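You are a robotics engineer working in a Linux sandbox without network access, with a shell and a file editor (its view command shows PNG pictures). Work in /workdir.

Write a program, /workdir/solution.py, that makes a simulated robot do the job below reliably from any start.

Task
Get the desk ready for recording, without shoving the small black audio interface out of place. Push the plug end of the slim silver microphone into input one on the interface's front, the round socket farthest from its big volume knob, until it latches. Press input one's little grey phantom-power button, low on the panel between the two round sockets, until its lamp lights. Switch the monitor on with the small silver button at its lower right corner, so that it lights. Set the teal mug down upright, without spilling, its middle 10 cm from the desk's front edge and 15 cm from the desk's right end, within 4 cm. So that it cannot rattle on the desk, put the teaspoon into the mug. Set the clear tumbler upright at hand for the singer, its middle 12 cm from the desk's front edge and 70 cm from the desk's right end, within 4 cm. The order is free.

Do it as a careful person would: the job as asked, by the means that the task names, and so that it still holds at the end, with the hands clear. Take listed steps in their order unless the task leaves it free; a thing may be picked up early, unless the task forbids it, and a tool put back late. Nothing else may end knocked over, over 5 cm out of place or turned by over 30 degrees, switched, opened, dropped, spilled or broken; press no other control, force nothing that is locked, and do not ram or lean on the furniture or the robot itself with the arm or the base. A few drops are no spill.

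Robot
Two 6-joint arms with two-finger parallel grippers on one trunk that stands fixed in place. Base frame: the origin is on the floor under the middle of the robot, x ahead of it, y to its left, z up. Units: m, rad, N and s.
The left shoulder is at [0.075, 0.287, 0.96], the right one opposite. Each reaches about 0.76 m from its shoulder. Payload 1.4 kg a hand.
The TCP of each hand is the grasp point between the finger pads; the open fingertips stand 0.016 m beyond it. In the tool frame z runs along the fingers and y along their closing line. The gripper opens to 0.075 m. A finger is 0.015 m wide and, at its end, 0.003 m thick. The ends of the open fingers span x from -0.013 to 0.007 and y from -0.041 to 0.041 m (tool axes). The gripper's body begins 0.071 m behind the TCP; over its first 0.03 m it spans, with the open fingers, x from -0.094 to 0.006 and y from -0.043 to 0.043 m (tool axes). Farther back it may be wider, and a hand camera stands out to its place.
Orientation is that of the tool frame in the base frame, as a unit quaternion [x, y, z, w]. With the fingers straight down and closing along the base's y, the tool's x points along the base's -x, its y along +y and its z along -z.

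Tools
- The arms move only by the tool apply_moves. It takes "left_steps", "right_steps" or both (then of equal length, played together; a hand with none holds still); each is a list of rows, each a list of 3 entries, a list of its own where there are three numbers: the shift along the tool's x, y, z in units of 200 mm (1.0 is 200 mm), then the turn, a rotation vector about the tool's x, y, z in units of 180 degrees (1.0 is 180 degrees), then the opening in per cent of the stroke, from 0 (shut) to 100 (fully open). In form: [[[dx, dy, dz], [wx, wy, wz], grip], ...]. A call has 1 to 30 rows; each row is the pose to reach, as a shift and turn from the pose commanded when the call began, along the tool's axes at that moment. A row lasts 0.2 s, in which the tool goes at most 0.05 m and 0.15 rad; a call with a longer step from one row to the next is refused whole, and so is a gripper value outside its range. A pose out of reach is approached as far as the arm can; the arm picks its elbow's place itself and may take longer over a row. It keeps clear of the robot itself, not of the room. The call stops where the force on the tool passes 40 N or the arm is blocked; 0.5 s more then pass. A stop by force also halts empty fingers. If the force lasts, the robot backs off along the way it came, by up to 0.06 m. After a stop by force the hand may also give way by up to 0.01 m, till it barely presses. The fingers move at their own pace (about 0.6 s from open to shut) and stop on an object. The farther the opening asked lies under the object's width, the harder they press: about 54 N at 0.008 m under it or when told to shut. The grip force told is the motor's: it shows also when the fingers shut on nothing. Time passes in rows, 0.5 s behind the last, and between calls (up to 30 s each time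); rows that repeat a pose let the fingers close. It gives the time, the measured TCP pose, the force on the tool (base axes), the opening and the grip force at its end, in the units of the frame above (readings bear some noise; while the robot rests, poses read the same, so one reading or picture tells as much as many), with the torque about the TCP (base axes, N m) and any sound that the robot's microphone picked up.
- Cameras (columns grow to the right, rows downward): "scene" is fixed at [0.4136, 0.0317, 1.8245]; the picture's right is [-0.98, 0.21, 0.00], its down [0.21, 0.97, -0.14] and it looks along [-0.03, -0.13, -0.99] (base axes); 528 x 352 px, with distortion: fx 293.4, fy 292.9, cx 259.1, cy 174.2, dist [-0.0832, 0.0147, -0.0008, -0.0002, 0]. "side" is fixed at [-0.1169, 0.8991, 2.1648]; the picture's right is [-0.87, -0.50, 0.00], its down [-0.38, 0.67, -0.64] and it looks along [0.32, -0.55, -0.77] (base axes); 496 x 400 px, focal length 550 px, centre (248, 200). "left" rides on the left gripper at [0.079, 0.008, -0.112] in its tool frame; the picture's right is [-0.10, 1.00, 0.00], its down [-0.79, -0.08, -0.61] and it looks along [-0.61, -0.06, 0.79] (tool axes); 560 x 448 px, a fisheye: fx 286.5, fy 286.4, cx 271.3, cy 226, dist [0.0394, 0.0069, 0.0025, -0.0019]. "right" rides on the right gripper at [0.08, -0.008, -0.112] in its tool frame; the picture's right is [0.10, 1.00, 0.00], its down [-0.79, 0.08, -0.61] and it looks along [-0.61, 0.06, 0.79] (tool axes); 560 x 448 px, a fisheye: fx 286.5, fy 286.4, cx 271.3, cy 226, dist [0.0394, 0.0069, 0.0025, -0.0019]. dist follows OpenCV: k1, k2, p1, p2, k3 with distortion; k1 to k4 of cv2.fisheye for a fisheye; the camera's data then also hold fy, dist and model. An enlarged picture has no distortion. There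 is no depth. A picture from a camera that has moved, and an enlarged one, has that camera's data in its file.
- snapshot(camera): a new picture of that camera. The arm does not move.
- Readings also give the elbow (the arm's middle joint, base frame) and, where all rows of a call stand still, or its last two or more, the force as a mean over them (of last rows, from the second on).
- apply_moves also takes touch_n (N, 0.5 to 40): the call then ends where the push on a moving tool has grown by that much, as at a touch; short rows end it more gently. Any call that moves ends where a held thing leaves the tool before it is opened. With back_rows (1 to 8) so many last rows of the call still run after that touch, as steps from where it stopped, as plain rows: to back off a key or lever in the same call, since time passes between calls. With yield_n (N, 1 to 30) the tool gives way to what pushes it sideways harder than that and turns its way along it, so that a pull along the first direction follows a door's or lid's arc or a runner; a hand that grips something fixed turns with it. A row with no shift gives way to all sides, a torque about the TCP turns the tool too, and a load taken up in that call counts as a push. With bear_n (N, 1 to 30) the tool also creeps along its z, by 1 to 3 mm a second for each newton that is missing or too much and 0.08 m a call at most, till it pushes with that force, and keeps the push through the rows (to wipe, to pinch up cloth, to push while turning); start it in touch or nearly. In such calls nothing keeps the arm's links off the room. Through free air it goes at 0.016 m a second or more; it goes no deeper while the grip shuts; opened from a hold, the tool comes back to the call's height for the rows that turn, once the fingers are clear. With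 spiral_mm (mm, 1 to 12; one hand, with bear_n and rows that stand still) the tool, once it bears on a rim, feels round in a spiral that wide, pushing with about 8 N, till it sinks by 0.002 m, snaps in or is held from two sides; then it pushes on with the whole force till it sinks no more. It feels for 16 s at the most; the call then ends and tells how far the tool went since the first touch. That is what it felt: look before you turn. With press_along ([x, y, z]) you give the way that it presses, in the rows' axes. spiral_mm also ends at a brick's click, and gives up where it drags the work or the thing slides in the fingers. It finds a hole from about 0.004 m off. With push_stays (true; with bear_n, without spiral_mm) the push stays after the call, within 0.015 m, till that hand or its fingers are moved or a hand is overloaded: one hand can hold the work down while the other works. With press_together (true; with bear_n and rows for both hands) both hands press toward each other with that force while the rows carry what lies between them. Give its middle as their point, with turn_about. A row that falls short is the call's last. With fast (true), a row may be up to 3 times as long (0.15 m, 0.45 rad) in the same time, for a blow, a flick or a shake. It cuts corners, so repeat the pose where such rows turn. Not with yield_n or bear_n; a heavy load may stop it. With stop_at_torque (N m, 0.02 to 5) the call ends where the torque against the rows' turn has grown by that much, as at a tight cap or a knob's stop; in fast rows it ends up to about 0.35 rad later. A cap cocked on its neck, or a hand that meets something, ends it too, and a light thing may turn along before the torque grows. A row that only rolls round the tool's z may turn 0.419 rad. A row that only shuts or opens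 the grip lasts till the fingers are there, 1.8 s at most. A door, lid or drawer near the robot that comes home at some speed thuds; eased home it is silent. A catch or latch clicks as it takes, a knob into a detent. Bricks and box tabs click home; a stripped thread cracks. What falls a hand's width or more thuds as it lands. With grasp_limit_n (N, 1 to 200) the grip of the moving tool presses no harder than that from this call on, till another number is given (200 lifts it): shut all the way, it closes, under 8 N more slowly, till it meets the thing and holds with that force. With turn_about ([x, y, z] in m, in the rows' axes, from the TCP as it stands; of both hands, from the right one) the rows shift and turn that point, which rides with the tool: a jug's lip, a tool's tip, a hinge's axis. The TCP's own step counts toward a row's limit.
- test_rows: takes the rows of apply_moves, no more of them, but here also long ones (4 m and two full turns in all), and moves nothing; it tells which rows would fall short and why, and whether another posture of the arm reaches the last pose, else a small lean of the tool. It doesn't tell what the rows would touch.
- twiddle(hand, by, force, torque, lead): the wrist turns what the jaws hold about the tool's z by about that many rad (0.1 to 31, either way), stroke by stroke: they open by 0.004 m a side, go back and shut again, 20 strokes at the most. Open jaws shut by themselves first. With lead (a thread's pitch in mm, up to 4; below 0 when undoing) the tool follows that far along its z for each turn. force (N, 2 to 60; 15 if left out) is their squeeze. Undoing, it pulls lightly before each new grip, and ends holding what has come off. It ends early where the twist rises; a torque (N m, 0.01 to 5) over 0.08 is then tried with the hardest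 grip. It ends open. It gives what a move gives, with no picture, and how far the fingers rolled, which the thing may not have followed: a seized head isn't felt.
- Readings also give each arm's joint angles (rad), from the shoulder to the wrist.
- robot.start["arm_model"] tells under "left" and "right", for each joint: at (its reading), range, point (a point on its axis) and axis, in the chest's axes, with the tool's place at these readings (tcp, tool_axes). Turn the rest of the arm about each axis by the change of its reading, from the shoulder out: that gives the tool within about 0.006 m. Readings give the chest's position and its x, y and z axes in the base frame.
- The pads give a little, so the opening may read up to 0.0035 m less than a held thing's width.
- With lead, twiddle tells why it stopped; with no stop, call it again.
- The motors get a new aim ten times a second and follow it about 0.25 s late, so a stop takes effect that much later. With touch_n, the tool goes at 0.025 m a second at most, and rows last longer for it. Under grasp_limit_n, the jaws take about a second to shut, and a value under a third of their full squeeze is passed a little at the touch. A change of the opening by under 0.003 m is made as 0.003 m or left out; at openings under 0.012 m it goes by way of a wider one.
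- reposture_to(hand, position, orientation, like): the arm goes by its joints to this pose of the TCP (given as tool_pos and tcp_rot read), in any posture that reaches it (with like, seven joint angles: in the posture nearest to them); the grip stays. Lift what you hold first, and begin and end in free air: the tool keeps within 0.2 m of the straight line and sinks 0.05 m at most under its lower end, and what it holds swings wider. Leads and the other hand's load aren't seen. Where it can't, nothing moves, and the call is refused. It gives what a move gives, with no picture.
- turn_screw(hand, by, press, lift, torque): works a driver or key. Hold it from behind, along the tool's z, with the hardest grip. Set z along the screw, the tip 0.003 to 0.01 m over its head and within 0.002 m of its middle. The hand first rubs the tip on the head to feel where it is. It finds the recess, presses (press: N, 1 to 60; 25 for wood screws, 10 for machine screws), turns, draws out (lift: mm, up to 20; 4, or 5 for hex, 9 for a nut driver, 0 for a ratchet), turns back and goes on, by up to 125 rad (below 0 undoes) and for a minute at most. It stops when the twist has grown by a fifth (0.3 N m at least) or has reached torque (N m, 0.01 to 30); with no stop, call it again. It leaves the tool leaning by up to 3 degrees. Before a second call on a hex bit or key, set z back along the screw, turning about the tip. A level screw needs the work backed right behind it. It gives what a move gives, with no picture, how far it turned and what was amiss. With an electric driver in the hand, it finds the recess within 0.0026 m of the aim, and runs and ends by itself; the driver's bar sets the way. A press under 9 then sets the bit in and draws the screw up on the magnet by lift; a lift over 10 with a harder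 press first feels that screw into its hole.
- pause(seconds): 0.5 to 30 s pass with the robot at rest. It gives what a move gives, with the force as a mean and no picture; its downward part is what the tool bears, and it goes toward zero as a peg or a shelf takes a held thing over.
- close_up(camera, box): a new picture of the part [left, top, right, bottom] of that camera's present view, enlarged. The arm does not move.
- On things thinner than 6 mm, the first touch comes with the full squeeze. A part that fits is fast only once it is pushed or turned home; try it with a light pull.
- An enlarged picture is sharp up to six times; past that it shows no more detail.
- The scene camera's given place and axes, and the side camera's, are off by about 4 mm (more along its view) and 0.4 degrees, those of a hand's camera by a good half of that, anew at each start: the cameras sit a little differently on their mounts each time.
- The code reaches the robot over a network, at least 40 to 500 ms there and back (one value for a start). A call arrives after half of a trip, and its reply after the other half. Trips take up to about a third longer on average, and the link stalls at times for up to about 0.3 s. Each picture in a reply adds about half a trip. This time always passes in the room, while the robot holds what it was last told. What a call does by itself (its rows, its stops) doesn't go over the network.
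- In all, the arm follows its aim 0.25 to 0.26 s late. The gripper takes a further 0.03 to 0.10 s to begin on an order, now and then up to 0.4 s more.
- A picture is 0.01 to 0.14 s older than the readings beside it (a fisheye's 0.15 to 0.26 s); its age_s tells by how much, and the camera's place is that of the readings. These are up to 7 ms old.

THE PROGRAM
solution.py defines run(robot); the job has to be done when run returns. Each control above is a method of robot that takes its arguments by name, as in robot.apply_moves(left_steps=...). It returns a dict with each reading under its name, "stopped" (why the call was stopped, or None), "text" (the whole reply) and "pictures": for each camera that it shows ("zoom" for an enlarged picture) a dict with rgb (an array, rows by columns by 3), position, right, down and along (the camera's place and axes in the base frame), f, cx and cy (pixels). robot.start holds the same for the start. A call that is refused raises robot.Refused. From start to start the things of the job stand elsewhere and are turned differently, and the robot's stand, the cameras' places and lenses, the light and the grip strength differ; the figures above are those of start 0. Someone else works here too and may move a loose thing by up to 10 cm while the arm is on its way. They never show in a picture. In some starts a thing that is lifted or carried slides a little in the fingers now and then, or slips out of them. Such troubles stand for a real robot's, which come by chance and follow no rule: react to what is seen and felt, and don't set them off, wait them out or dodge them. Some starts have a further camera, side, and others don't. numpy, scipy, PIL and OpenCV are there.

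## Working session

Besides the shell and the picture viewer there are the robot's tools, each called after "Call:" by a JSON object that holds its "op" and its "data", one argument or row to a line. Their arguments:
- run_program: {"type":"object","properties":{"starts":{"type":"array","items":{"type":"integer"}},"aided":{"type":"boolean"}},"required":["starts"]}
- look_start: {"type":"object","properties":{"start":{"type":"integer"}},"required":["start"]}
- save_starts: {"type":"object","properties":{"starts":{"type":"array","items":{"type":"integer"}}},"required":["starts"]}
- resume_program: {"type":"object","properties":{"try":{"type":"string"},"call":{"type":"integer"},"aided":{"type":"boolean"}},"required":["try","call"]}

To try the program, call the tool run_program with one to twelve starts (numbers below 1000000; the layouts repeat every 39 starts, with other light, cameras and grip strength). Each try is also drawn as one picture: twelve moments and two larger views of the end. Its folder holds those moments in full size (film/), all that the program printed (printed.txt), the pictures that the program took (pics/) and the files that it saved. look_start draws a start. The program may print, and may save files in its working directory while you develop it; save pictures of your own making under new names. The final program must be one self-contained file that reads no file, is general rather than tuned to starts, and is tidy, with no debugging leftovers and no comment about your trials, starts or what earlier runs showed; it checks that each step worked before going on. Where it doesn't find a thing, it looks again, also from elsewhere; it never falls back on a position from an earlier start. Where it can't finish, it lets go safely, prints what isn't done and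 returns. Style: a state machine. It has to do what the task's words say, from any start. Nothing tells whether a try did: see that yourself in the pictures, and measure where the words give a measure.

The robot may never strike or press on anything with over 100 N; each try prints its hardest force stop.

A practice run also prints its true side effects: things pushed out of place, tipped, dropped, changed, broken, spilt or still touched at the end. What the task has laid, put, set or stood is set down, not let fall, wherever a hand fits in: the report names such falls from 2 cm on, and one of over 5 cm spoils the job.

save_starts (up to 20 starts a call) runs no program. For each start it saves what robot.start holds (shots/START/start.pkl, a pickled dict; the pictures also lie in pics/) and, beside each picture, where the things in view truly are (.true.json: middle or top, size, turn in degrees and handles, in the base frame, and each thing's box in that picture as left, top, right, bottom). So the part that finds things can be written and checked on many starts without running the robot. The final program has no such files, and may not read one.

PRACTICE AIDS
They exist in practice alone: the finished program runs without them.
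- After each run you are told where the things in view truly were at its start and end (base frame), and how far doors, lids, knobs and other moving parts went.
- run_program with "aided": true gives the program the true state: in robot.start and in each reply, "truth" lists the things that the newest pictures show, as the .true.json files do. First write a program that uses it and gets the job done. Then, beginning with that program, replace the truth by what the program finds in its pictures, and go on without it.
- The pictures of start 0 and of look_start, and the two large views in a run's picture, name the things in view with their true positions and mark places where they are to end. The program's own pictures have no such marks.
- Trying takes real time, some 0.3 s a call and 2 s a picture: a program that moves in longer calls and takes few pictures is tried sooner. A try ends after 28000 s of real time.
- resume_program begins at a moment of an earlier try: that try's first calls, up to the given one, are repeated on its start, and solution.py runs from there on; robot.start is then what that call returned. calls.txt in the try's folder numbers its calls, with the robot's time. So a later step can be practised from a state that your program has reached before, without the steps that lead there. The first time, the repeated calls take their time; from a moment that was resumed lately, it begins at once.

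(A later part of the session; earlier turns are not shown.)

```bash
cd /workdir && cat src/80_job.py && cat src/65_plugging.py
```

```text
# ---------------------------------------------------------------- the job

MOST_TRIES = 8                                    # at any one part of the job
MOST_SETBACKS = 30
MISHAPS = (Setback, ArithmeticError, LookupError, ValueError, cv2.error)        # an unusable picture can raise any


class Job:
    """The state machine. Each state is a method that gives the next state; a Setback leads to recover."""

    def __init__(self, robot):
        self.rig, self.desk = Rig(robot), Desk()
        self.tries = Counter()
        self.missing = []
        self.phantom_on = self.monitor_on = False

    def run(self):
        state, setbacks = self.prepare, 0
        while state is not None:
            note("==", state.__name__)
            try:
                state = state()
            except MISHAPS as setback:
                if isinstance(setback, NoWay) and self.rig.leeway < MOST_LEEWAY:
                    self.rig.leeway += LEEWAY_STEP
                    continue
                if isinstance(setback, OutOfSight):
                    self.desk.places.pop(setback.thing, None)
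                print(f"{state.__name__}: {setback}")
                note("SETBACK", setback)
                setbacks += 1
                state = self.recover if setbacks < MOST_SETBACKS else self.finish

    def parts(self):
        """The parts of the job that are not done: the state that does each, and what is wanting."""
        desk = self.desk
        return [(state, wanting) for state, done, wanting in (
            (self.put_spoon_in_mug, desk.spoon_in_mug(), "the teaspoon is not in the mug"),
            (self.set_mug, desk.at_goal(MUG), "the mug is not in its place"),
            (self.switch_phantom_on, self.phantom_on, "phantom power is not switched on"),
            (self.plug_in, desk.plugged(), "the microphone is not plugged in"),
            (self.set_tumbler, desk.at_goal(TUMBLER), "the tumbler is not in its place"),
            (self.switch_monitor_on, self.monitor_on, "the monitor is not switched on")) if not done]

    def clear_away(self):
        """Take both hands off the desk. Where one is in the other's way, it gets a second turn."""
        for arm in self.rig.arms.values():
            with suppress(Setback):
                if arm.pressing:
                    arm.relax()
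                    arm.glide(arm.aim.shifted(0.04 * EZ), speed=0.06)
        with suppress(Setback):
            self.rig.left.park()
        for arm in (self.rig.right, self.rig.left):
            arm.park()

    def survey_by_hand(self, things):
        if things and self.tries[self.search] < MOST_TRIES:
            self.tries[self.search] += 1
            self.clear_away()
            survey(self.desk, things, hand_views(self.rig))

    def make_room(self, possible, why):
        found = plan_making_room(self.rig, self.desk, possible)
        if found is None:
            raise NoWay(why)
        self.clear_away()
        move_vessel(self.rig, self.desk, *found)

    def microphone_ready(self):
        return slot_is_up(self.desk) and ready_to_plug(self.desk, self.rig.left, self.desk.place(MIC))

    # The states that look and decide.

    def prepare(self):
        for arm in self.rig.arms.values():
            arm.settle_at(arm.pose)
        for arm in self.rig.arms.values():
            arm.park()
            calibrate(self.rig, arm)
        return self.look

    def look(self):
        """With the hands out of the way, find the interface and everything that is still loose."""
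        desk = self.desk
        self.clear_away()
        realign(self.rig, desk)
        things = [INTERFACE, MUG, TUMBLER] + [SPOON] * (not desk.spoon_in_mug()) + [MIC] * (not desk.plugged())
        self.missing = survey(desk, things, fixed_views(self.rig))
        if desk.spoon_in_mug():
            if MUG in self.missing or flat_distance(desk.place(SPOON).p, desk.place(MUG).p) > 0.04:
                self.missing.append(SPOON)
        return self.search if self.missing else self.choose

    def look_past_hand(self):
        """Find the microphone anew while the right hand stays on the interface's lid."""
        self.rig.left.park()
        realign(self.rig, self.desk)
        return self.look if survey(self.desk, [MIC, TUMBLER], fixed_views(self.rig)) else self.choose

    def search(self):
        """Look with the hands' cameras for what the fixed ones do not show."""
        rig, desk = self.rig, self.desk
        self.survey_by_hand([thing for thing in self.missing if thing is not SPOON])
        if SPOON in self.missing and not (MUG in desk.places and look_into_mug(rig, desk)):
            self.survey_by_hand([SPOON])
        self.clear_away()
        if desk.corner is None:
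            raise Setback("the desk's edges are not in sight")
        return self.choose

    def choose(self):
        for state, _ in self.parts():
            if self.tries[state] < MOST_TRIES:
                if self.rig.right.pressing and state not in (self.switch_phantom_on, self.plug_in):
                    return self.look
                self.tries[state] += 1
                return state
        return self.finish

    def recover(self):
        for arm in self.rig.arms.values():
            if arm.holds:
                let_go(arm)
        self.tries[self.recover] += self.rig.right.pressing
        steadied = self.rig.right.pressing and not self.desk.plugged() and self.tries[self.recover] % 4
        return self.look_past_hand if steadied else self.look

    # The states that do the parts of the job.

    def put_spoon_in_mug(self):
        rig, desk = self.rig, self.desk
        plan = plan_dipping(rig, desk)
        if plan:
            dip_spoon(rig, desk, plan)
            return self.check_spoon
        plan = not dipping_grip(desk, rig.right, desk.place(SPOON)) and plan_turning(rig, desk)
        if plan:
            turn_spoon(rig, desk, plan)
        else:
            self.make_room(lambda then: plan_dipping(rig, then) or plan_turning(rig, then),
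                           "the hands cannot get at the teaspoon")
        return self.look

    def check_spoon(self):
        if not look_into_mug(self.rig, self.desk):
            raise Setback("the teaspoon is not seen in the mug")
        return self.look

    def set_vessel(self, vessel):
        rig, desk = self.rig, self.desk
        plan = plan_move(rig, desk, vessel, desk.goal(vessel))
        if plan:
            move_vessel(rig, desk, vessel, plan)
        else:
            self.make_room(lambda then: plan_move(rig, then, vessel, desk.goal(vessel)),
                           f"there is no way to take {vessel.name} to its place")

    def set_mug(self):
        self.set_vessel(MUG)
        return self.check_spoon if self.desk.spoon_in_mug() else self.look

    def set_tumbler(self):
        self.set_vessel(TUMBLER)
        return self.look

    def fetch_microphone(self):
        """Bring the microphone to where the left hand can take it straight to the socket."""
        rig, desk = self.rig, self.desk
        plan = plan_shifting(rig, desk)
        if plan is None:
            self.make_room(lambda then: plan_shifting(rig, then) or (
                slot_is_up(desk) and ready_to_plug(then, rig.left, then.place(MIC))),
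                           "the hands cannot get at the microphone")
            return self.look
        if plan[0] is rig.right:
            self.clear_away()
        shift_microphone(rig, desk, plan)
        return self.look_past_hand if rig.right.pressing else self.look

    def switch_phantom_on(self):
        """Press the button while the microphone is not yet in the hand's way. Each click switches it over."""
        rig, desk = self.rig, self.desk
        if self.tries[self.switch_phantom_on] < 4 and not desk.plugged() and not self.microphone_ready():
            return self.fetch_microphone
        plan = plan_phantom(desk, rig.left)
        if plan is None:
            self.make_room(lambda then: plan_phantom(then, rig.left), "the hand cannot get at the phantom-power button")
            return self.look
        if not rig.right.pressing:
            steady_interface(rig, desk)
        rig.heard = ""
        try:
            press_phantom(rig, desk, plan)
        finally:
            self.phantom_on = rig.heard.count("click") % 2 == 1
        return self.choose

    def plug_in(self):
        if not self.microphone_ready():
            return self.fetch_microphone
        if not self.rig.right.pressing:
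            steady_interface(self.rig, self.desk)
        plug_microphone(self.rig, self.desk)
        return self.look

    def switch_monitor_on(self):
        self.monitor_on = switch_monitor_on(self.rig, self.desk)
        return self.look

    def finish(self):
        for arm in self.rig.arms.values():
            with suppress(*MISHAPS):
                if arm.holds:
                    let_go(arm)
        with suppress(*MISHAPS):
            self.clear_away()
        wanting = [text for _, text in self.parts()]
        print("Not done: " + "; ".join(wanting) + "." if wanting else "The desk is ready for recording.")
        return None


# ---------------------------------------------------------------- the microphone and the interface

MIC_OPENING, CLOSE_OPENING = 0.045, 0.032
PLUG_GRIP = Pose([0.022, 0, 0.009], tool_turn(0, 35 * DEGREE))     # the tool's pose in the lying microphone's axes
BEST_ROLL, ROLL_PLAY = 0.2, 0.33                                   # of its slot; else the fingers hide the panel
RIM, ENTERED, SEATED = -0.0025, -0.0045, -0.0122                   # gaps of the plug's end on its way home
AIMS = np.array([(-0.5, 0.1), (-0.5, 0.1), (-0.2, 0), (-0.8, 0), (-0.5, 0.5), (-0.5, -0.4)]) / 1000        # up, left
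LID_FORCE = 13.0
MOST_SINK = 0.068                                                  # of the command under the hand on the lid


def bear_on_lid(arm, panel, force=LID_FORCE):
    """Press down, and a little to the left. Where the robot stops the arm, it presses anew and more lightly."""
    way, joints = -EZ - 0.05 * panel.R[:, 0], arm.joints
    sink = (arm.chain.forward(joints).p - arm.chain.forward(joints + arm.chain.give(joints, way, arm.pose(TIP))).p)[2]
    for share in (1.0, 0.78, 0.6):
        with suppress(Setback):
            note("bear", share * min(force, MOST_SINK / sink), bearing(arm.pose.R[:, 2]) / DEGREE)
            arm.lean(share * min(force, MOST_SINK / sink) * way, arm.pose(TIP))
            return
    raise Setback("the hand cannot bear on the interface's lid")


def steady_interface(rig, desk):
    """Press on the lid with the right hand, so that the interface cannot slide.

    The hand comes from as far to the side as the arm reaches, which leaves the other hand most room.
    """
    arm, panel = rig.right, desk.panel()
    spot = panel([0.072, 0.0215, -0.035])
    turns = (tool_turn(*np.radians([yaw, 70 - 0.3 * yaw, 38])) for yaw in range(80, 35, -5))
    poses = (Pose(spot - R @ TIP, R) for R in turns)
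    pose = next((pose for pose in poses if arm.reaches(pose.shifted([0.008, 0.008, 0.045]), pose)), None)
    if pose is None:
        raise NoWay("the interface is out of reach")
    arm.opening = 0.0
    arm.travel(pose.shifted(0.045 * EZ))
    arm.glide(pose.shifted(0.03 * EZ), speed=0.03, rest=2)
    arm.touch_down(0.056, 0.004)
    note("touch", (arm.pose(TIP) - spot) * 1e3)
    for force in (3, LID_FORCE):
        bear_on_lid(arm, panel, force)
    note("hold", (arm.pose(TIP) - spot) * 1e3, tr("box"))
    if arm.pose(TIP)[2] < spot[2] - 0.025:
        raise Setback("the fingers are not on the interface's lid")


def can_grip_microphone(desk, arm, mic, tool):
    hand = mic @ tool
    return (desk.hand_room(hand, MIC_OPENING, (MIC,)) > 0.008
            and arm.reaches(*(hand.shifted(rise * EZ) for rise in (0, 0.03, 0.065))))


def ready_to_plug(desk, arm, mic):
    """Whether the arm can take the microphone from this pose straight to the socket."""
    before = plug_pose(desk.panel(), 0.03)
    way = [mic.shifted(0.015 * EZ).toward(Pose(before.p, turn(EZ * bearing(before.R[:, 0]))), share)
           for share in np.linspace(0, 1, 10)]
    return (abs(wrap(bearing(mic.R[:, 0]) - bearing(before.R[:, 0]))) < 0.8
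            and can_grip_microphone(desk, arm, mic, PLUG_GRIP) and arm.reaches(*(pose @ PLUG_GRIP for pose in way))
            and all(desk.room(MIC, pose) > 0.006 and desk.hand_room(pose @ PLUG_GRIP, 0.02, (MIC,)) > 0.006
                    for pose in way))


def plan_shifting(rig, desk):
    """An arm, a grip and a way that lay the microphone where it is ready to be plugged in; or None."""
    mic = desk.place(MIC)
    spots = [desk.corner @ Pose([x, y, MIC.level], np.eye(3))
             for x in np.arange(0.085, 0.15, 0.01) for y in np.arange(0.56, 0.72, 0.02)]
    spots = [spot for spot in sorted(spots, key=lambda spot: flat_distance(spot.p, mic.p))
             if desk.room(MIC, spot) > 0.015 and ready_to_plug(desk, rig.left, spot.shifted(-0.01 * EX))]
    for arm, pitch, along, yaw in product((rig.left, rig.right), (10, 0, 20, 32), (0.02, 0.035, 0.0), (0.0, np.pi)):
        tool = Pose([along, 0, 0.0105], tool_turn(yaw, pitch * DEGREE))
        if can_grip_microphone(desk, arm, mic.shifted(-0.006 * EX), tool):
            for spot in spots:
                way = can_grip_microphone(desk, arm, spot, tool) and low_way(desk, arm, MIC, tool.inverse(), mic, spot)
                if way:
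                    return arm, tool, spot, way
    return None


def leant(tool, lean):
    """A grip swung about the microphone's axis, and shallower, so that the lower finger clears the desk."""
    return rolled(lean) @ tool.shifted(0.008 * abs(lean) * EZ)


def reach_for_microphone(rig, desk, arm, tool):
    """Bring the open hand just over it. Gives its pose as seen from there; its roll is noted."""
    arm.opening = MIC_OPENING
    arm.travel((desk.places[MIC] @ tool).shifted(0.065 * EZ))
    seen = look_from_hand(rig, desk, arm, MIC)
    desk.mic_roll = roll_of(seen)
    note("mic", (seen.p - desk.places[MIC].p) * 1e3, np.degrees(turn_of(seen.R)))
    return seen


def pick_microphone(rig, arm, seen, tool):
    """Grip it and lift it a little. Gives the hand's pose at the grip, and the microphone's in the tool's axes."""
    arm.step_to((Pose(seen.p, turn(EZ * bearing(seen.R[:, 0]))) @ tool).shifted(0.025 * EZ))
    seen = look_at(rig, arm.side, MIC, seen, 0.012)
    goal = Pose(seen.p, turn(EZ * bearing(seen.R[:, 0]))) @ tool
    arm.opening = CLOSE_OPENING
    for rise in (0.012, 0.0):
        arm.step_to(goal.shifted(rise * EZ))
    note("grip", goal.inverse()(arm.pose.p) * 1e3, np.degrees(turn_of(seen.R)))
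    hand = arm.pose
    arm.grip(0.0, grasp_limit_n=200)
    arm.glide(arm.aim.shifted(0.022 * EZ), speed=0.05, rest=1)
    return hand, hand.inverse() @ seen


def shift_microphone(rig, desk, plan):
    """Lay it on the planned spot; the hand leans one way to take it and the other to lay it, to roll its slot up."""
    arm, tool, spot, way = plan
    seen = reach_for_microphone(rig, desk, arm, tool)
    lean = float(np.clip(wrap(desk.mic_roll - BEST_ROLL) / 2, -0.28, 0.28))
    hand, grip = pick_microphone(rig, arm, seen, leant(tool, lean))
    try:
        look_in_hand(rig, arm, MIC, grip)
        end = spot.shifted(desk.offset) @ leant(tool, -lean)
        arm.follow([*(pose.shifted(desk.offset) for pose in way), end.shifted(0.02 * EZ)], speed=0.08, rest=1)
        hand, desk.places[MIC], desk.mic_roll = end, spot, desk.mic_roll - 2 * lean
    finally:
        if arm.holds:
            lay_down(arm, hand, CLOSE_OPENING)


def slot_is_up(desk):
    return abs(desk.mic_roll - BEST_ROLL) < ROLL_PLAY


def plug_pose(panel, gap, aside=(0.0, 0.0)):
    """The microphone's pose with its plug's end so far before socket one, and its slot toward the latch."""
    return panel @ Pose([-aside[1], aside[0], gap], np.c_[EY, -EX, EZ]) @ MIC.END.inverse()


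class Plugging:
    """Guides the held microphone into socket one; both are seen in the same pictures."""

    def __init__(self, rig, arm, panel, grip):
        self.rig, self.arm, self.panel, self.grip = rig, arm, panel, grip

    @property
    def plug(self):
        return self.arm.pose @ self.grip @ MIC.END

    @property
    def out(self):
        return self.panel.R[:, 2]

    def hand(self, gap, aside=(0.0, 0.0)):
        return plug_pose(self.panel, gap, aside) @ self.grip.inverse()

    @property
    def gap(self):
        """Between the plug's end and the panel."""
        return self.panel.inverse()(self.plug.p)[2]

    def measure(self, reach=15, spread=0.07, play=0.03):
        """Look anew at the panel and the microphone. Gives the gap."""
        points = np.vstack([self.panel([[0.095, 0, 0], [-0.02, 0.02, 0]]), self.plug([0, 0, 0.11])])
        picture = self.rig.close_up(self.arm.side, points, reach / 1200)
        self.panel = PANEL.find(picture, self.panel, reach, spread, play)
        pose, share = MIC.held(picture, self.arm.pose @ self.grip)
        if share < MIC.least_held_share:
            raise Setback("the microphone has slipped in the hand")
        self.grip = self.arm.pose.inverse() @ pose
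        note("plug", self.panel.inverse()(self.plug.p) * 1e3, np.degrees(turn_of(plug_pose(self.panel, 0).R.T @ pose.R)).round(0), share, tr("box"))
        return self.gap

    def approach(self):
        self.arm.follow([self.hand(0.032, (0.006, 0.022))], speed=0.08, rest=2)
        self.measure(30, 0.15, 0.15)
        self.arm.step_to(self.hand(0.02))
        self.measure()
        self.arm.line_up(self.hand(0.004), -self.out, self.grip(MIC.END.p), 0.002)
        self.measure()

    def enter(self):
        """Run up to places around the socket's middle until the plug sinks in under a light push.

        Under a push the joints' play falsifies the hand's pose, so the goals stay, shifted only by the misses seen.
        """
        goals, drift = [self.hand(RIM - 0.0005, aside) for aside in AIMS], np.zeros(3)
        for goal, aside in 3 * list(zip(goals, AIMS)):
            self.arm.run_up(goal.shifted(-drift))
            note("  aim", aside * 1e3, self.panel.inverse()(self.plug.p) * 1e3)
            self.arm.lean(-3 * self.out, self.plug.p)
            if self.measure(20, 0.1, 0.08) < ENTERED:
                return
            miss = self.arm.miss(self.hand(RIM, aside), self.grip(MIC.END.p), self.out)
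            drift += miss * (0.5 if np.linalg.norm(miss) < 0.003 else 0.9)
            self.arm.draw_back(self.hand(0.004))
        raise Setback("the plug does not find the socket")

    def push(self, force):
        """Push along the socket's axis, turning the microphone into line about its plug's end."""
        if not self.rig.right.pressing:
            bear_on_lid(self.rig.right, self.panel)
        lined_up = Pose(self.plug.p, (plug_pose(self.panel, 0) @ MIC.END).R) @ (self.grip @ MIC.END).inverse()
        self.arm.lean(-force * self.out, self.plug.p, lined_up)

    def latch(self):
        """Push harder and harder till it snaps home, unless the interface gives way.

        A jolt that stops the arms only ends that push.
        """
        start = self.panel.p
        for force in (4, 5, 6, 7, 8, 9, 10, 12):
            with suppress(Setback):
                self.push(force)
            note("push", force)
            if "snap" in self.rig.heard or not SEATED < self.measure(20, 0.1, 0.08) < ENTERED:
                break
            note("slid", (start - self.panel.p) @ self.out * 1e3)
            if (start - self.panel.p) @ self.out > 0.014:
                break
        self.arm.relax()
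        if "snap" not in self.rig.heard:
            self.push(-3)
            home = self.measure() < SEATED
            self.arm.relax()
            if not home:
                raise Setback("the plug has not latched")

    def back_out(self):
        if self.arm.pressing:
            self.arm.relax()
        if self.gap < 0.01:
            self.arm.draw_back(self.arm.pose.shifted((0.025 - self.gap) * self.out), speed=0.03)


def plug_microphone(rig, desk):
    arm = rig.left
    seen = reach_for_microphone(rig, desk, arm, PLUG_GRIP)
    if not slot_is_up(desk):
        raise Setback("the microphone has rolled")
    hand, grip = pick_microphone(rig, arm, seen, PLUG_GRIP)
    plugging, rig.heard = Plugging(rig, arm, desk.panel(), grip), ""
    try:
        plugging.grip = look_in_hand(rig, arm, MIC, grip)
        plugging.approach()
        plugging.enter()
        plugging.latch()
    except Setback:
        if "snap" not in rig.heard:
            if arm.holds:
                plugging.back_out()
                arm.follow([hand.shifted(0.02 * EZ)], speed=0.08, rest=1)
                lay_down(arm, hand, CLOSE_OPENING)
            raise
    desk.places[MIC] = plug_pose(desk.panel(), SEATED)
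    arm.grip(CLOSE_OPENING)
    arm.glide(arm.aim.shifted(0.035 * EZ + 0.005 * plugging.out), speed=0.05, rest=1)
    note("pic", rig.close_up(arm.side, plugging.panel([0.03, 0, 0.02]), 0.07), tr("mic"), tr("box"))
```

```bash
cd /workdir && ls runs | tail -40; ls runs/071*425* ; cat runs/071*425*/printed.txt; ls runs/071*425*/film; ls runs/071*425*/pics | tail -8
```

```text
069_start332
069_start333
069_start335
069_start336
069_start337
069_start338
069_start339
069_start340
069_start341
069_start342
069_start343
069_start344
070_start333
070_start337
070_start344
070_start347
070_start348
070_start350
071_start391
071_start392
071_start393
071_start394
071_start395
071_start401
071_start408
071_start409
071_start425
071_start426
071_start427
071_start428
072_start0
072_start1
072_start11
072_start18
072_start2
072_start21
072_start27
072_start30
072_start5
072_start9
calls.txt
film
film.png
pics
printed.txt
solution.py
The desk is ready for recording.
00_0s.png
01_28s.png
02_51s.png
03_75s.png
04_94s.png
05_123s.png
06_152s.png
07_189s.png
08_225s.png
09_280s.png
10_330s.png
11_404s.png
274_zoom.json
274_zoom.png
280_zoom.json
280_zoom.png
281_zoom.json
281_zoom.png
282_zoom.json
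282_zoom.png
```

View /workdir/runs/071_start425/film.png

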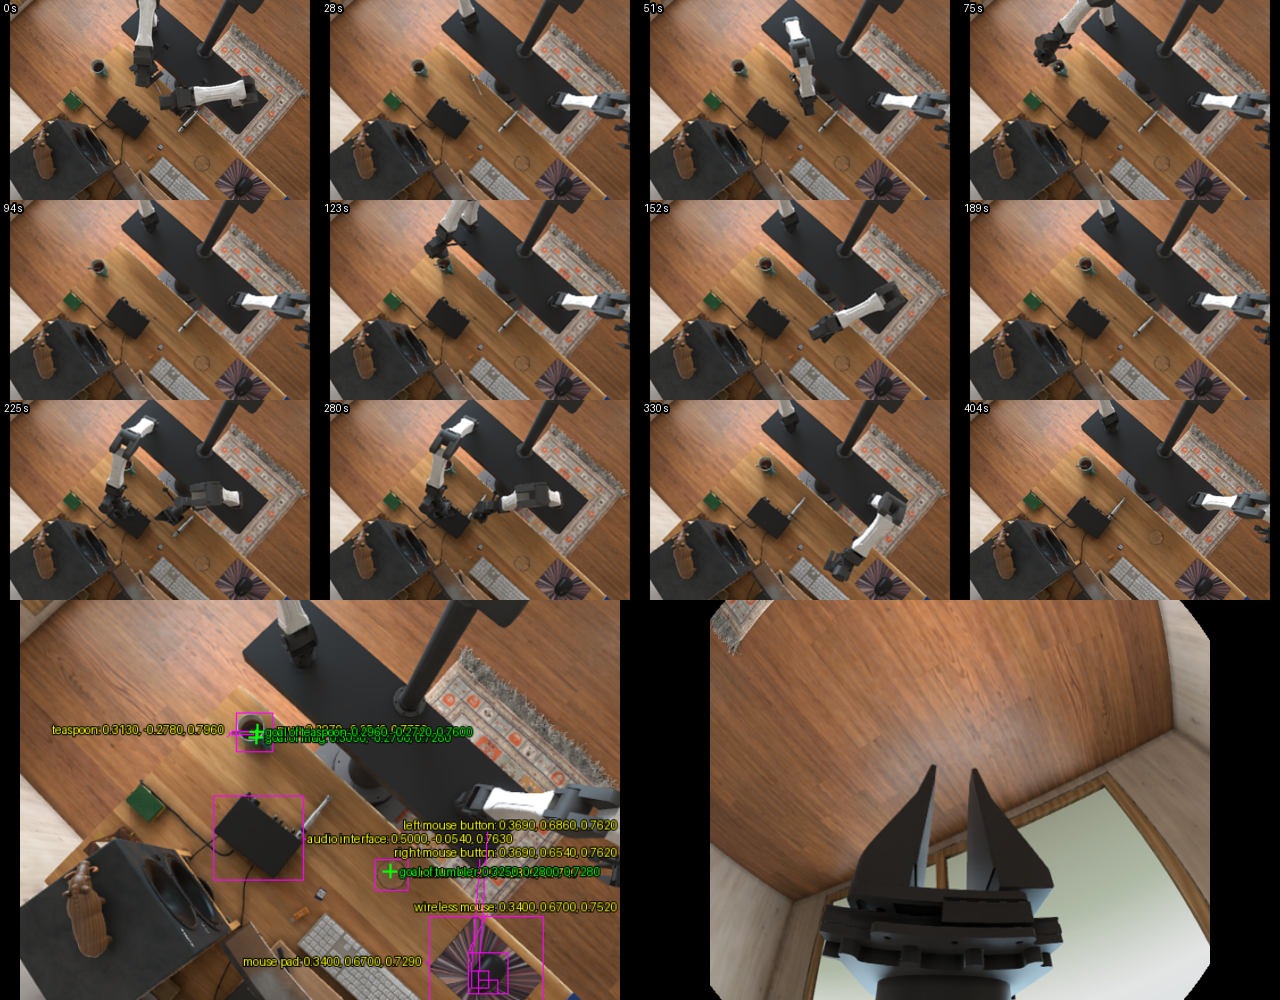

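```bash
cd /workdir; cat dev/m6.py; cat dev/e_cycle.py; cat dev/main.py; cat tools/mk.sh
```

```text
VARIANTS=VARS
def hold(rig,desk,a,n,side,back):
    arm, panel = rig.right, desk.panel()
    spot = panel([a, 0.0215, n])
    turns = (tool_turn(*np.radians([yaw, 70 - 0.3 * yaw, 38])) for yaw in range(80, 35, -5))
    poses = (Pose(spot - R @ TIP, R) for R in turns)
    pose = next((pose for pose in poses if arm.reaches(pose.shifted([0.008, 0.008, 0.045]), pose)), None)
    arm.opening = 0.0
    arm.travel(pose.shifted(0.045 * EZ))
    arm.glide(pose.shifted(0.03 * EZ), speed=0.03, rest=2)
    arm.touch_down(0.056, 0.004)
    way=-EZ+side*panel.R[:,0]-back*panel.R[:,2]; joints=arm.joints
    sink = (arm.chain.forward(joints).p - arm.chain.forward(joints + arm.chain.give(joints, way, arm.pose(TIP))).p)[2]
    return way,MOST_SINK/sink
def main(robot):
    rig=Rig(robot); desk=Desk()
    for a in rig.arms.values(): a.settle_at(a.pose)
    for a in rig.arms.values(): a.park()
    survey(desk,(INTERFACE,),fixed_views(rig)); arm=rig.right
    key=round(robot.start['pictures']['scene']['position'][0],4)
    name,a,n,side,back,forces=VARIANTS[KEYS.get(key,0)%len(VARIANTS)]
    note('variant',name,key,tr('box'))
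    way,cap=hold(rig,desk,a/1e3,n/1e3,side,back)
    for f in forces:
        try: arm.lean(min(f,cap)*way,arm.pose(TIP))
        except Setback as e: note('SETBACK',e)
    rig.snapshot('scene'); t0=robot.t; b=robot.T['audio interface']
    note('hold',min(f,cap),(arm.pose(TIP)-[*b['centre'][:2],0.728])*1e3,np.array(arm.reading('wrist_force')),tr('box'))
    while robot.t-t0<300:
        rig.call('pause',seconds=24); rig.snapshot('scene'); rig.call('pause',seconds=0.5)
        note('z',arm.pose(TIP)*1e3,tr('box'))
        if robot.T['audio interface']['centre'][2]<0.756: break
    note('RESULT',name,'COL' if robot.T['audio interface']['centre'][2]<0.756 else 'ok',round(robot.t-t0),tr('box'))
    arm.relax(); arm.glide(arm.aim.shifted(0.04*EZ),speed=0.06)
def main(robot):
    rig=Rig(robot); desk=Desk()
    for a in rig.arms.values(): a.settle_at(a.pose)
    for a in rig.arms.values(): a.park()
    survey(desk,(INTERFACE,),fixed_views(rig))
    arm,panel=rig.right,desk.panel()
    spot = panel([0.072, 0.0215, -0.035])
    turns = (tool_turn(*np.radians([yaw, 70 - 0.3 * yaw, 38])) for yaw in range(80, 35, -5))
    poses = (Pose(spot - R @ TIP, R) for R in turns)
    pose = next((pose for pose in poses if arm.reaches(pose.shifted([0.008, 0.008, 0.045]), pose)), None)
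    arm.opening = 0.0
    arm.travel(pose.shifted(0.045 * EZ))
    z0=None
    for k in range(16):
        arm.glide(pose.shifted(0.03 * EZ), speed=0.03, rest=2)
        arm.touch_down(0.056, 0.004)
        t=(arm.pose(TIP) - spot) * 1e3
        for force in (3, LID_FORCE): bear_on_lid(arm, panel, force)
        h=(arm.pose(TIP) - spot) * 1e3
        rig.call('pause',seconds=25)
        e=(arm.pose(TIP) - spot) * 1e3
        z0=e[2] if z0 is None else z0
        arm.relax(); arm.glide(pose.shifted(0.045 * EZ), speed=0.05, rest=2)
        if k%5==0 or e[2]<z0-5: rig.close_up('scene',panel([0.04,0,0]),0.15)
        note('cycle',k,t,h,e,tr('box') if k%5==0 or e[2]<z0-5 else '')
        if e[2]<z0-5: note('COLLAPSE',k); break
    arm.park()
    rig.snapshot('scene')
def main(robot): Job(robot).run()
#!/bin/bash
# mk.sh dev/eN.py : builds an exploration solution.py
cd /workdir; cat src/[1-8]*.py dev/logger.py "$@" > solution.py; python3 -m py_compile solution.py
```

```bash
cd /workdir && cat /tmp/t76.py; python3 /tmp/t76.py | tail -70
```

```text
import pickle,glob,numpy as np,os
np.set_printoptions(precision=1,suppress=True,linewidth=200)
for d in sorted(glob.glob('/workdir/runs/06[4689]_*')+glob.glob('/workdir/runs/070_*')):
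    if not os.path.exists(d+'/log.pkl'): continue
    L=pickle.load(open(d+'/log.pkl','rb'))
    idx=[i for i,(n,k,r) in enumerate(L) if 'bear_on_lid' in r.get('by',[])]
    if not idx: continue
    i0=idx[1] if len(idx)>1 else idx[0]
    P=[];T=[];B=[]
    for i in range(i0,len(L)):
        n,k,r=L[i]
        if i>i0 and 'right_steps' in k and 'bear_on_lid' not in r.get('by',[]): break
        if 'right_tool_pos' in r: P.append(r['right_tool_pos']);T.append(r['time']);B.append((i,[b for b in r['by'][2:7] if b not in('glide','aim_joints','play')][:3]))
    P=(np.array(P)-P[0])*1e3; T=np.array(T)-T[0]
    j=np.where(P[:,2]<-4)[0]
    print(d[-12:],'hold %.0f s'%T[-1],'last',P[-1] if not len(j) else P[j[0]-1],'' if not len(j) else ('COLLAPSE',round(T[j[0]-1]),round(T[j[0]]),P[j[0]],B[j[0]]))
s/064_start0 hold 617 s last [-1.1  4.  -1.4] ('COLLAPSE', 517, 522, array([-5.5, -1.4, -8.4]), (312, ['stroke', 'main', 'run']))
s/064_start1 hold 518 s last [-5.   3.2 -2.4] 
/064_start10 hold 520 s last [-2.4  1.5 -2.5] ('COLLAPSE', 431, 434, array([-6.3, -2.7, -8.1]), (294, ['run_up', 'line_up', 'again']))
/064_start11 hold 608 s last [-3.4  3.6 -1.5] ('COLLAPSE', 124, 128, array([-15.6,  -5.4, -23.4]), (101, ['stroke', 'main', 'run']))
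/064_start18 hold 538 s last [-0.1  2.  -0.6] ('COLLAPSE', 59, 61, array([-5.4, -1.3, -7.4]), (72, ['run_up', 'line_up', 'again']))
s/064_start2 hold 660 s last [-7.5  5.3 -1.4] ('COLLAPSE', 194, 196, array([-10.6,   0.7,  -8.8]), (152, ['lean', 'stroke', 'main']))
/064_start28 hold 595 s last [-5.7  3.7 -3.1] 
/064_start30 hold 531 s last [ 1.   1.6 -0.7] ('COLLAPSE', 107, 108, array([-1.8, -2.6, -8.9]), (91, ['run_up', 'line_up', 'again']))
/064_start34 hold 518 s last [-4.7  4.1 -2.4] ('COLLAPSE', 354, 356, array([-5.5,  0. , -8.9]), (245, ['run_up', 'line_up', 'again']))
s/064_start5 hold 518 s last [-4.   0.7 -3.2] ('COLLAPSE', 395, 396, array([-2.6, -3.4, -4.7]), (268, ['run_up', 'line_up', 'again']))
s/064_start6 hold 551 s last [-1.7  0.2 -2.4] 
s/064_start9 hold 814 s last [ 0.4  3.1 -0.7] ('COLLAPSE', 104, 106, array([-2.6, -2.6, -9.9]), (86, ['stroke', 'main', 'run']))
s/066_start0 hold 602 s last [-4.2  4.5 -1.5] ('COLLAPSE', 404, 406, array([-5. , -1.9, -8.7]), (269, ['run_up', 'line_up', 'again']))
s/066_start1 hold 481 s last [-2.2  5.2 -1.2] 
/066_start24 hold 467 s last [-0.2  4.2 -1.1] 
/066_start27 hold 599 s last [-2.3  2.6 -0.7] ('COLLAPSE', 73, 75, array([-5.8, -1.4, -8.8]), (81, ['run_up', 'line_up', 'again']))
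s/066_start3 hold 492 s last [-2.9  1.5 -2.4] ('COLLAPSE', 448, 449, array([-6.5, -3.1, -9. ]), (331, ['back', 'main', 'run']))
/066_start30 hold 570 s last [-0.1  3.2 -1.2] ('COLLAPSE', 332, 334, array([-4.5, -0.6, -8.8]), (232, ['run_up', 'line_up', 'again']))
s/066_start4 hold 620 s last [-3.3 -1.8 -3.8] ('COLLAPSE', 75, 77, array([-3. , -2.2, -4.7]), (72, ['back', 'main', 'run']))
s/066_start9 hold 708 s last [-1.2  2.6 -0.4] ('COLLAPSE', 180, 182, array([-7. , -2.7, -8.8]), (132, ['go', 'stroke', 'main']))
068_start312 hold 98 s last [-0.8  2.6 -0.4] ('COLLAPSE', 72, 74, array([-4.1, -1.6, -8.2]), (186, ['lean', 'enter', 'plug_microphone']))
068_start318 hold 75 s last [-0.1  2.1 -0.3] 
068_start319 hold 91 s last [-1.   3.5 -0.9] 
068_start320 hold 99 s last [-2.5  2.6 -0.7] 
068_start321 hold 124 s last [-0.1  2.9 -0.8] 
068_start322 hold 110 s last [-1.3  3.5 -0.8] 
068_start324 hold 82 s last [ 0.3  2.6 -0.5] 
068_start325 hold 155 s last [-2.7  3.1 -1.4] ('COLLAPSE', 151, 153, array([-6.8, -0.5, -8.1]), (222, ['grip', 'plug_microphone', 'plug_in']))
068_start326 hold 82 s last [ 0.   2.5 -0.6] 
068_start327 hold 115 s last [-4.3  4.2 -1.2] 
068_start328 hold 88 s last [-2.6  3.6 -0.8] 
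068_start329 hold 104 s last [-0.8  2.5 -0.5] 
069_start332 hold 77 s last [-2.9  2.8 -0.6] 
069_start333 hold 150 s last [-1.2  0.9  0. ] ('COLLAPSE', 21, 23, array([-5.1, -3.7, -9.3]), (188, ['press_phantom', 'switch_phantom_on', 'run']))
069_start335 hold 85 s last [-1.9  4.4 -0.7] 
069_start336 hold 89 s last [-2.   3.2 -0.9] 
069_start337 hold 129 s last [-0.3  2.  -0.8] 
069_start338 hold 72 s last [-1.3  2.5 -0.4] 
069_start339 hold 76 s last [-1.9  2.8 -0.9] 
069_start340 hold 76 s last [-0.2  2.5 -0.8] 
069_start341 hold 83 s last [-2.6  2.8 -0.5] 
069_start342 hold 94 s last [-4.1  2.6 -0.6] 
069_start343 hold 114 s last [-0.4  2.3 -0.4] 
069_start344 hold 252 s last [-3.3  4.2 -1.2] 
070_start333 hold 234 s last [-2.3  3.7 -0.6] 
070_start337 hold 175 s last [-3.3  4.4 -1.1] 
070_start347 hold 159 s last [-3.4  3.6 -0.8] 
070_start348 hold 153 s last [-1.1  3.8 -0.5] 
070_start350 hold 120 s last [-0.1  3.8 -0.8] 
```

```bash
cd /workdir && cat src/60_buttons.py
```

```text
# ---------------------------------------------------------------- buttons

PHANTOM_OPENING = 0.055
BUTTON_GIVE = 0.0004                              # m for each newton


class Fingering:
    """How a hand meets a face's button.

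    tip is the point that touches, in tool axes; standoff the least gap at which the hand is clear of the
    face's other controls and can still see it; force the first push (N); skid how far the finger is aimed
    to the right for each newton, against its drift.
    """

    def __init__(self, face, R, tip, standoff, force, skid=0.0):
        self.face, self.R, self.tip = face, R, np.asarray(tip, float)
        self.standoff, self.force, self.skid = standoff, force, skid

    def at(self, pose, gap):
        """The tool's pose with that point so far before the button of a face at a pose."""
        return Pose(pose(self.face.button + gap * EZ) - self.R @ self.tip, self.R)


def look_at_face(rig, arm, face, pose, reach=25, spread=0.15, play=0.05):
    picture = rig.close_up(arm.side, pose(np.array(face.middle) / 1000), face.extent + reach / 2000)
    return face.find(picture, pose, reach, spread, play), picture


def stroke(arm, fingering, pose, forces, gap=0.0):
    """Push with these forces, a row each, and hold the last; a gap left before the button closes on the way."""
    button, inward, aims = pose(fingering.face.button), -pose.R[:, 2], []
    for force in forces:
        q = arm.solve(fingering.at(pose, gap * (1 - force / forces[-1]) - BUTTON_GIVE * force))
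        aim = arm.within_range(q + arm.free_lead + arm.chain.give(q, force * inward, button))
        aims.append(aim.shifted(force * fingering.skid * pose.R[:, 0]))
    arm.pressing = True
    arm.play(aims + aims[-1:] * 2)
    note("press", force, (pose.inverse()(arm.pose(fingering.tip)) - fingering.face.button) * 1e3, tr("box"))


def press(rig, arm, fingering, pose):
    """Line the finger up before a button by sight, press it till it clicks and draw straight back.

    A button that is struck may bounce and switch twice, so the push grows slowly and in small stages.
    """
    face, tip, standoff = fingering.face, fingering.tip, fingering.standoff
    arm.step_to(fingering.at(pose, standoff + 0.012))
    pose = look_at_face(rig, arm, face, pose, 12, 0.07)[0]
    inward = -pose.R[:, 2]
    arm.line_up(fingering.at(pose, standoff), inward, tip, 0.002)
    pose = look_at_face(rig, arm, face, pose, 10, 0.07)[0]
    note("gap", (pose.inverse()(arm.pose(tip)) - face.button) * 1e3)
    if np.linalg.norm(arm.miss(fingering.at(pose, standoff), tip, inward)) > 0.001:
        arm.line_up(fingering.at(pose, standoff), inward, tip, 0.001)
    try:
        arm.lean(np.zeros(3), arm.pose(tip), fingering.at(pose, 0.001), speed=0.02)
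        if "click" not in rig.heard:
            stroke(arm, fingering, pose, np.linspace(0, fingering.force, 9)[1:], 0.001)
        for force in fingering.force + np.arange(0.5, 2.6, 0.5):
            if "click" not in rig.heard:
                stroke(arm, fingering, pose, (force - 0.25, force))
    finally:
        arm.draw_back(fingering.at(pose, standoff + 0.015), brisk=True)
        note("out", (pose.inverse()(arm.pose(tip)) - face.button) * 1e3)


def plan_phantom(desk, arm):
    """A fingering, a pose to look from, and one to come from that keeps clear of the hand on the lid; or None.

    The open hand lies on its side and presses with its lower finger, which passes under the gain knob.
    Where the robot's body is in the way, it points more steeply until it is near the panel.
    """
    panel, tip = desk.panel(), [0.0015, PHANTOM_OPENING / 2 - 0.0003, TIP[2]]
    for strictly, dip, pitch, swing in product((True, False), (0, 8, 14), (70, 65), (-14, -20, -26, -8)):
        yaw = bearing(-panel.R[:, 2]) + swing * DEGREE
        turns = (tool_turn(yaw, (pitch - less) * DEGREE, -90 * DEGREE) for less in (0, dip))
        fingering, coming = (Fingering(PANEL, R, tip, 0.013, force=1.4, skid=0.0005) for R in turns)
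        near = [fingering.at(panel, 0.0), fingering.at(panel, 0.035)]
        far = [coming.at(panel, 0.045).shifted(0.01 * EZ),
               coming.at(panel, 0.04).shifted(0.03 * EZ - 0.06 * panel.R[:, 0])]
        if arm.reaches(*near, strictly=strictly) and arm.reaches(*far, strictly=True) and all(
                desk.clearance(pose(hand_shape(PHANTOM_OPENING)), (INTERFACE,)) > 0.008 for pose in near + far):
            note("phantom", dip, pitch, swing)
            return fingering, *far
    return None


def press_phantom(rig, desk, plan):
    arm, (fingering, lookout, gate) = rig.left, plan
    arm.opening = PHANTOM_OPENING
    arm.travel(gate)
    try:
        arm.follow([lookout], speed=0.08, rest=2)
        panel, _ = look_twice(arm, lambda: look_at_face(rig, arm, PANEL, desk.panel(), 35, 0.2, 0.15),
                              elsewhere=lookout.toward(gate, 0.5))
        press(rig, arm, fingering, panel)
        note("pic", rig.close_up(arm.side, panel([0.04, 0, 0]), 0.07), tr("box"))
    finally:
        arm.glide(gate, speed=0.08)


def find_bezel(rig, desk, arm):
    """Look along the back of the desk for the monitor's lower right corner."""
    for along, height in ((0.6, 0.15), (0.6, 0.25), (0.8, 0.15), (0.4, 0.15)):
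        wall = desk.corner @ Pose([0.45, along, height], turn(EZ * BEZEL.curl) @ np.c_[-EY, EZ, -EX])
        lookout = desk.corner @ Pose([0.24, along, height + 0.08], tool_turn(0, 55 * DEGREE))
        if arm.reaches(lookout):
            arm.travel(lookout)
            with suppress(Setback):
                picture = rig.close_up(arm.side, wall([[-0.15, -0.08, 0], [0.15, 0.08, 0]]))
                return BEZEL.find(picture, wall, 130, 0.3, 0.08)
    raise OutOfSight(BEZEL)


def monitor_fingering(desk, arm, bezel):
    """The shut fingers point at the button nearly level, so that the camera under them can see it."""
    turns = (tool_turn(bearing(-bezel.R[:, 2]), pitch * DEGREE) for pitch in (84, 90))
    tilted, level = (Fingering(BEZEL, R, TIP, 0.028, force=2.4) for R in turns)
    fingering = tilted if arm.reaches(tilted.at(bezel, -0.02)) else level
    if min(desk.hand_room(fingering.at(bezel, gap), 0.0) for gap in (0.0, 0.065)) < 0.008:
        raise Setback(f"something is in the way of {BEZEL.name}")
    return fingering


def switch_monitor_on(rig, desk):
    """Press the monitor's button unless its lamp is lit. Gives whether the lamp is lit then."""
    arm = rig.left
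    arm.opening = 0.0
    bezel = find_bezel(rig, desk, arm)
    note("bezel", (bezel.p - desk.corner.p) * 1e3)
    fingering = monitor_fingering(desk, arm, bezel)
    arm.follow([fingering.at(bezel, 0.065)], speed=0.12, rest=2)
    try:
        bezel, picture = look_twice(arm, lambda: look_at_face(rig, arm, BEZEL, bezel, 35, 0.2))
        note("bezel", (bezel.p - desk.corner.p) * 1e3)
        for _ in range(3):
            if BEZEL.lit(picture, bezel):
                break
            rig.heard = ""
            with arm.stretched():
                press(rig, arm, fingering, bezel)
            arm.step_to(fingering.at(bezel, 0.065))
            bezel, picture = look_at_face(rig, arm, BEZEL, bezel)
    finally:
        arm.glide(arm.aim.shifted(0.07 * bezel.R[:, 2] + 0.03 * EZ))
    return BEZEL.lit(picture, bezel)
```

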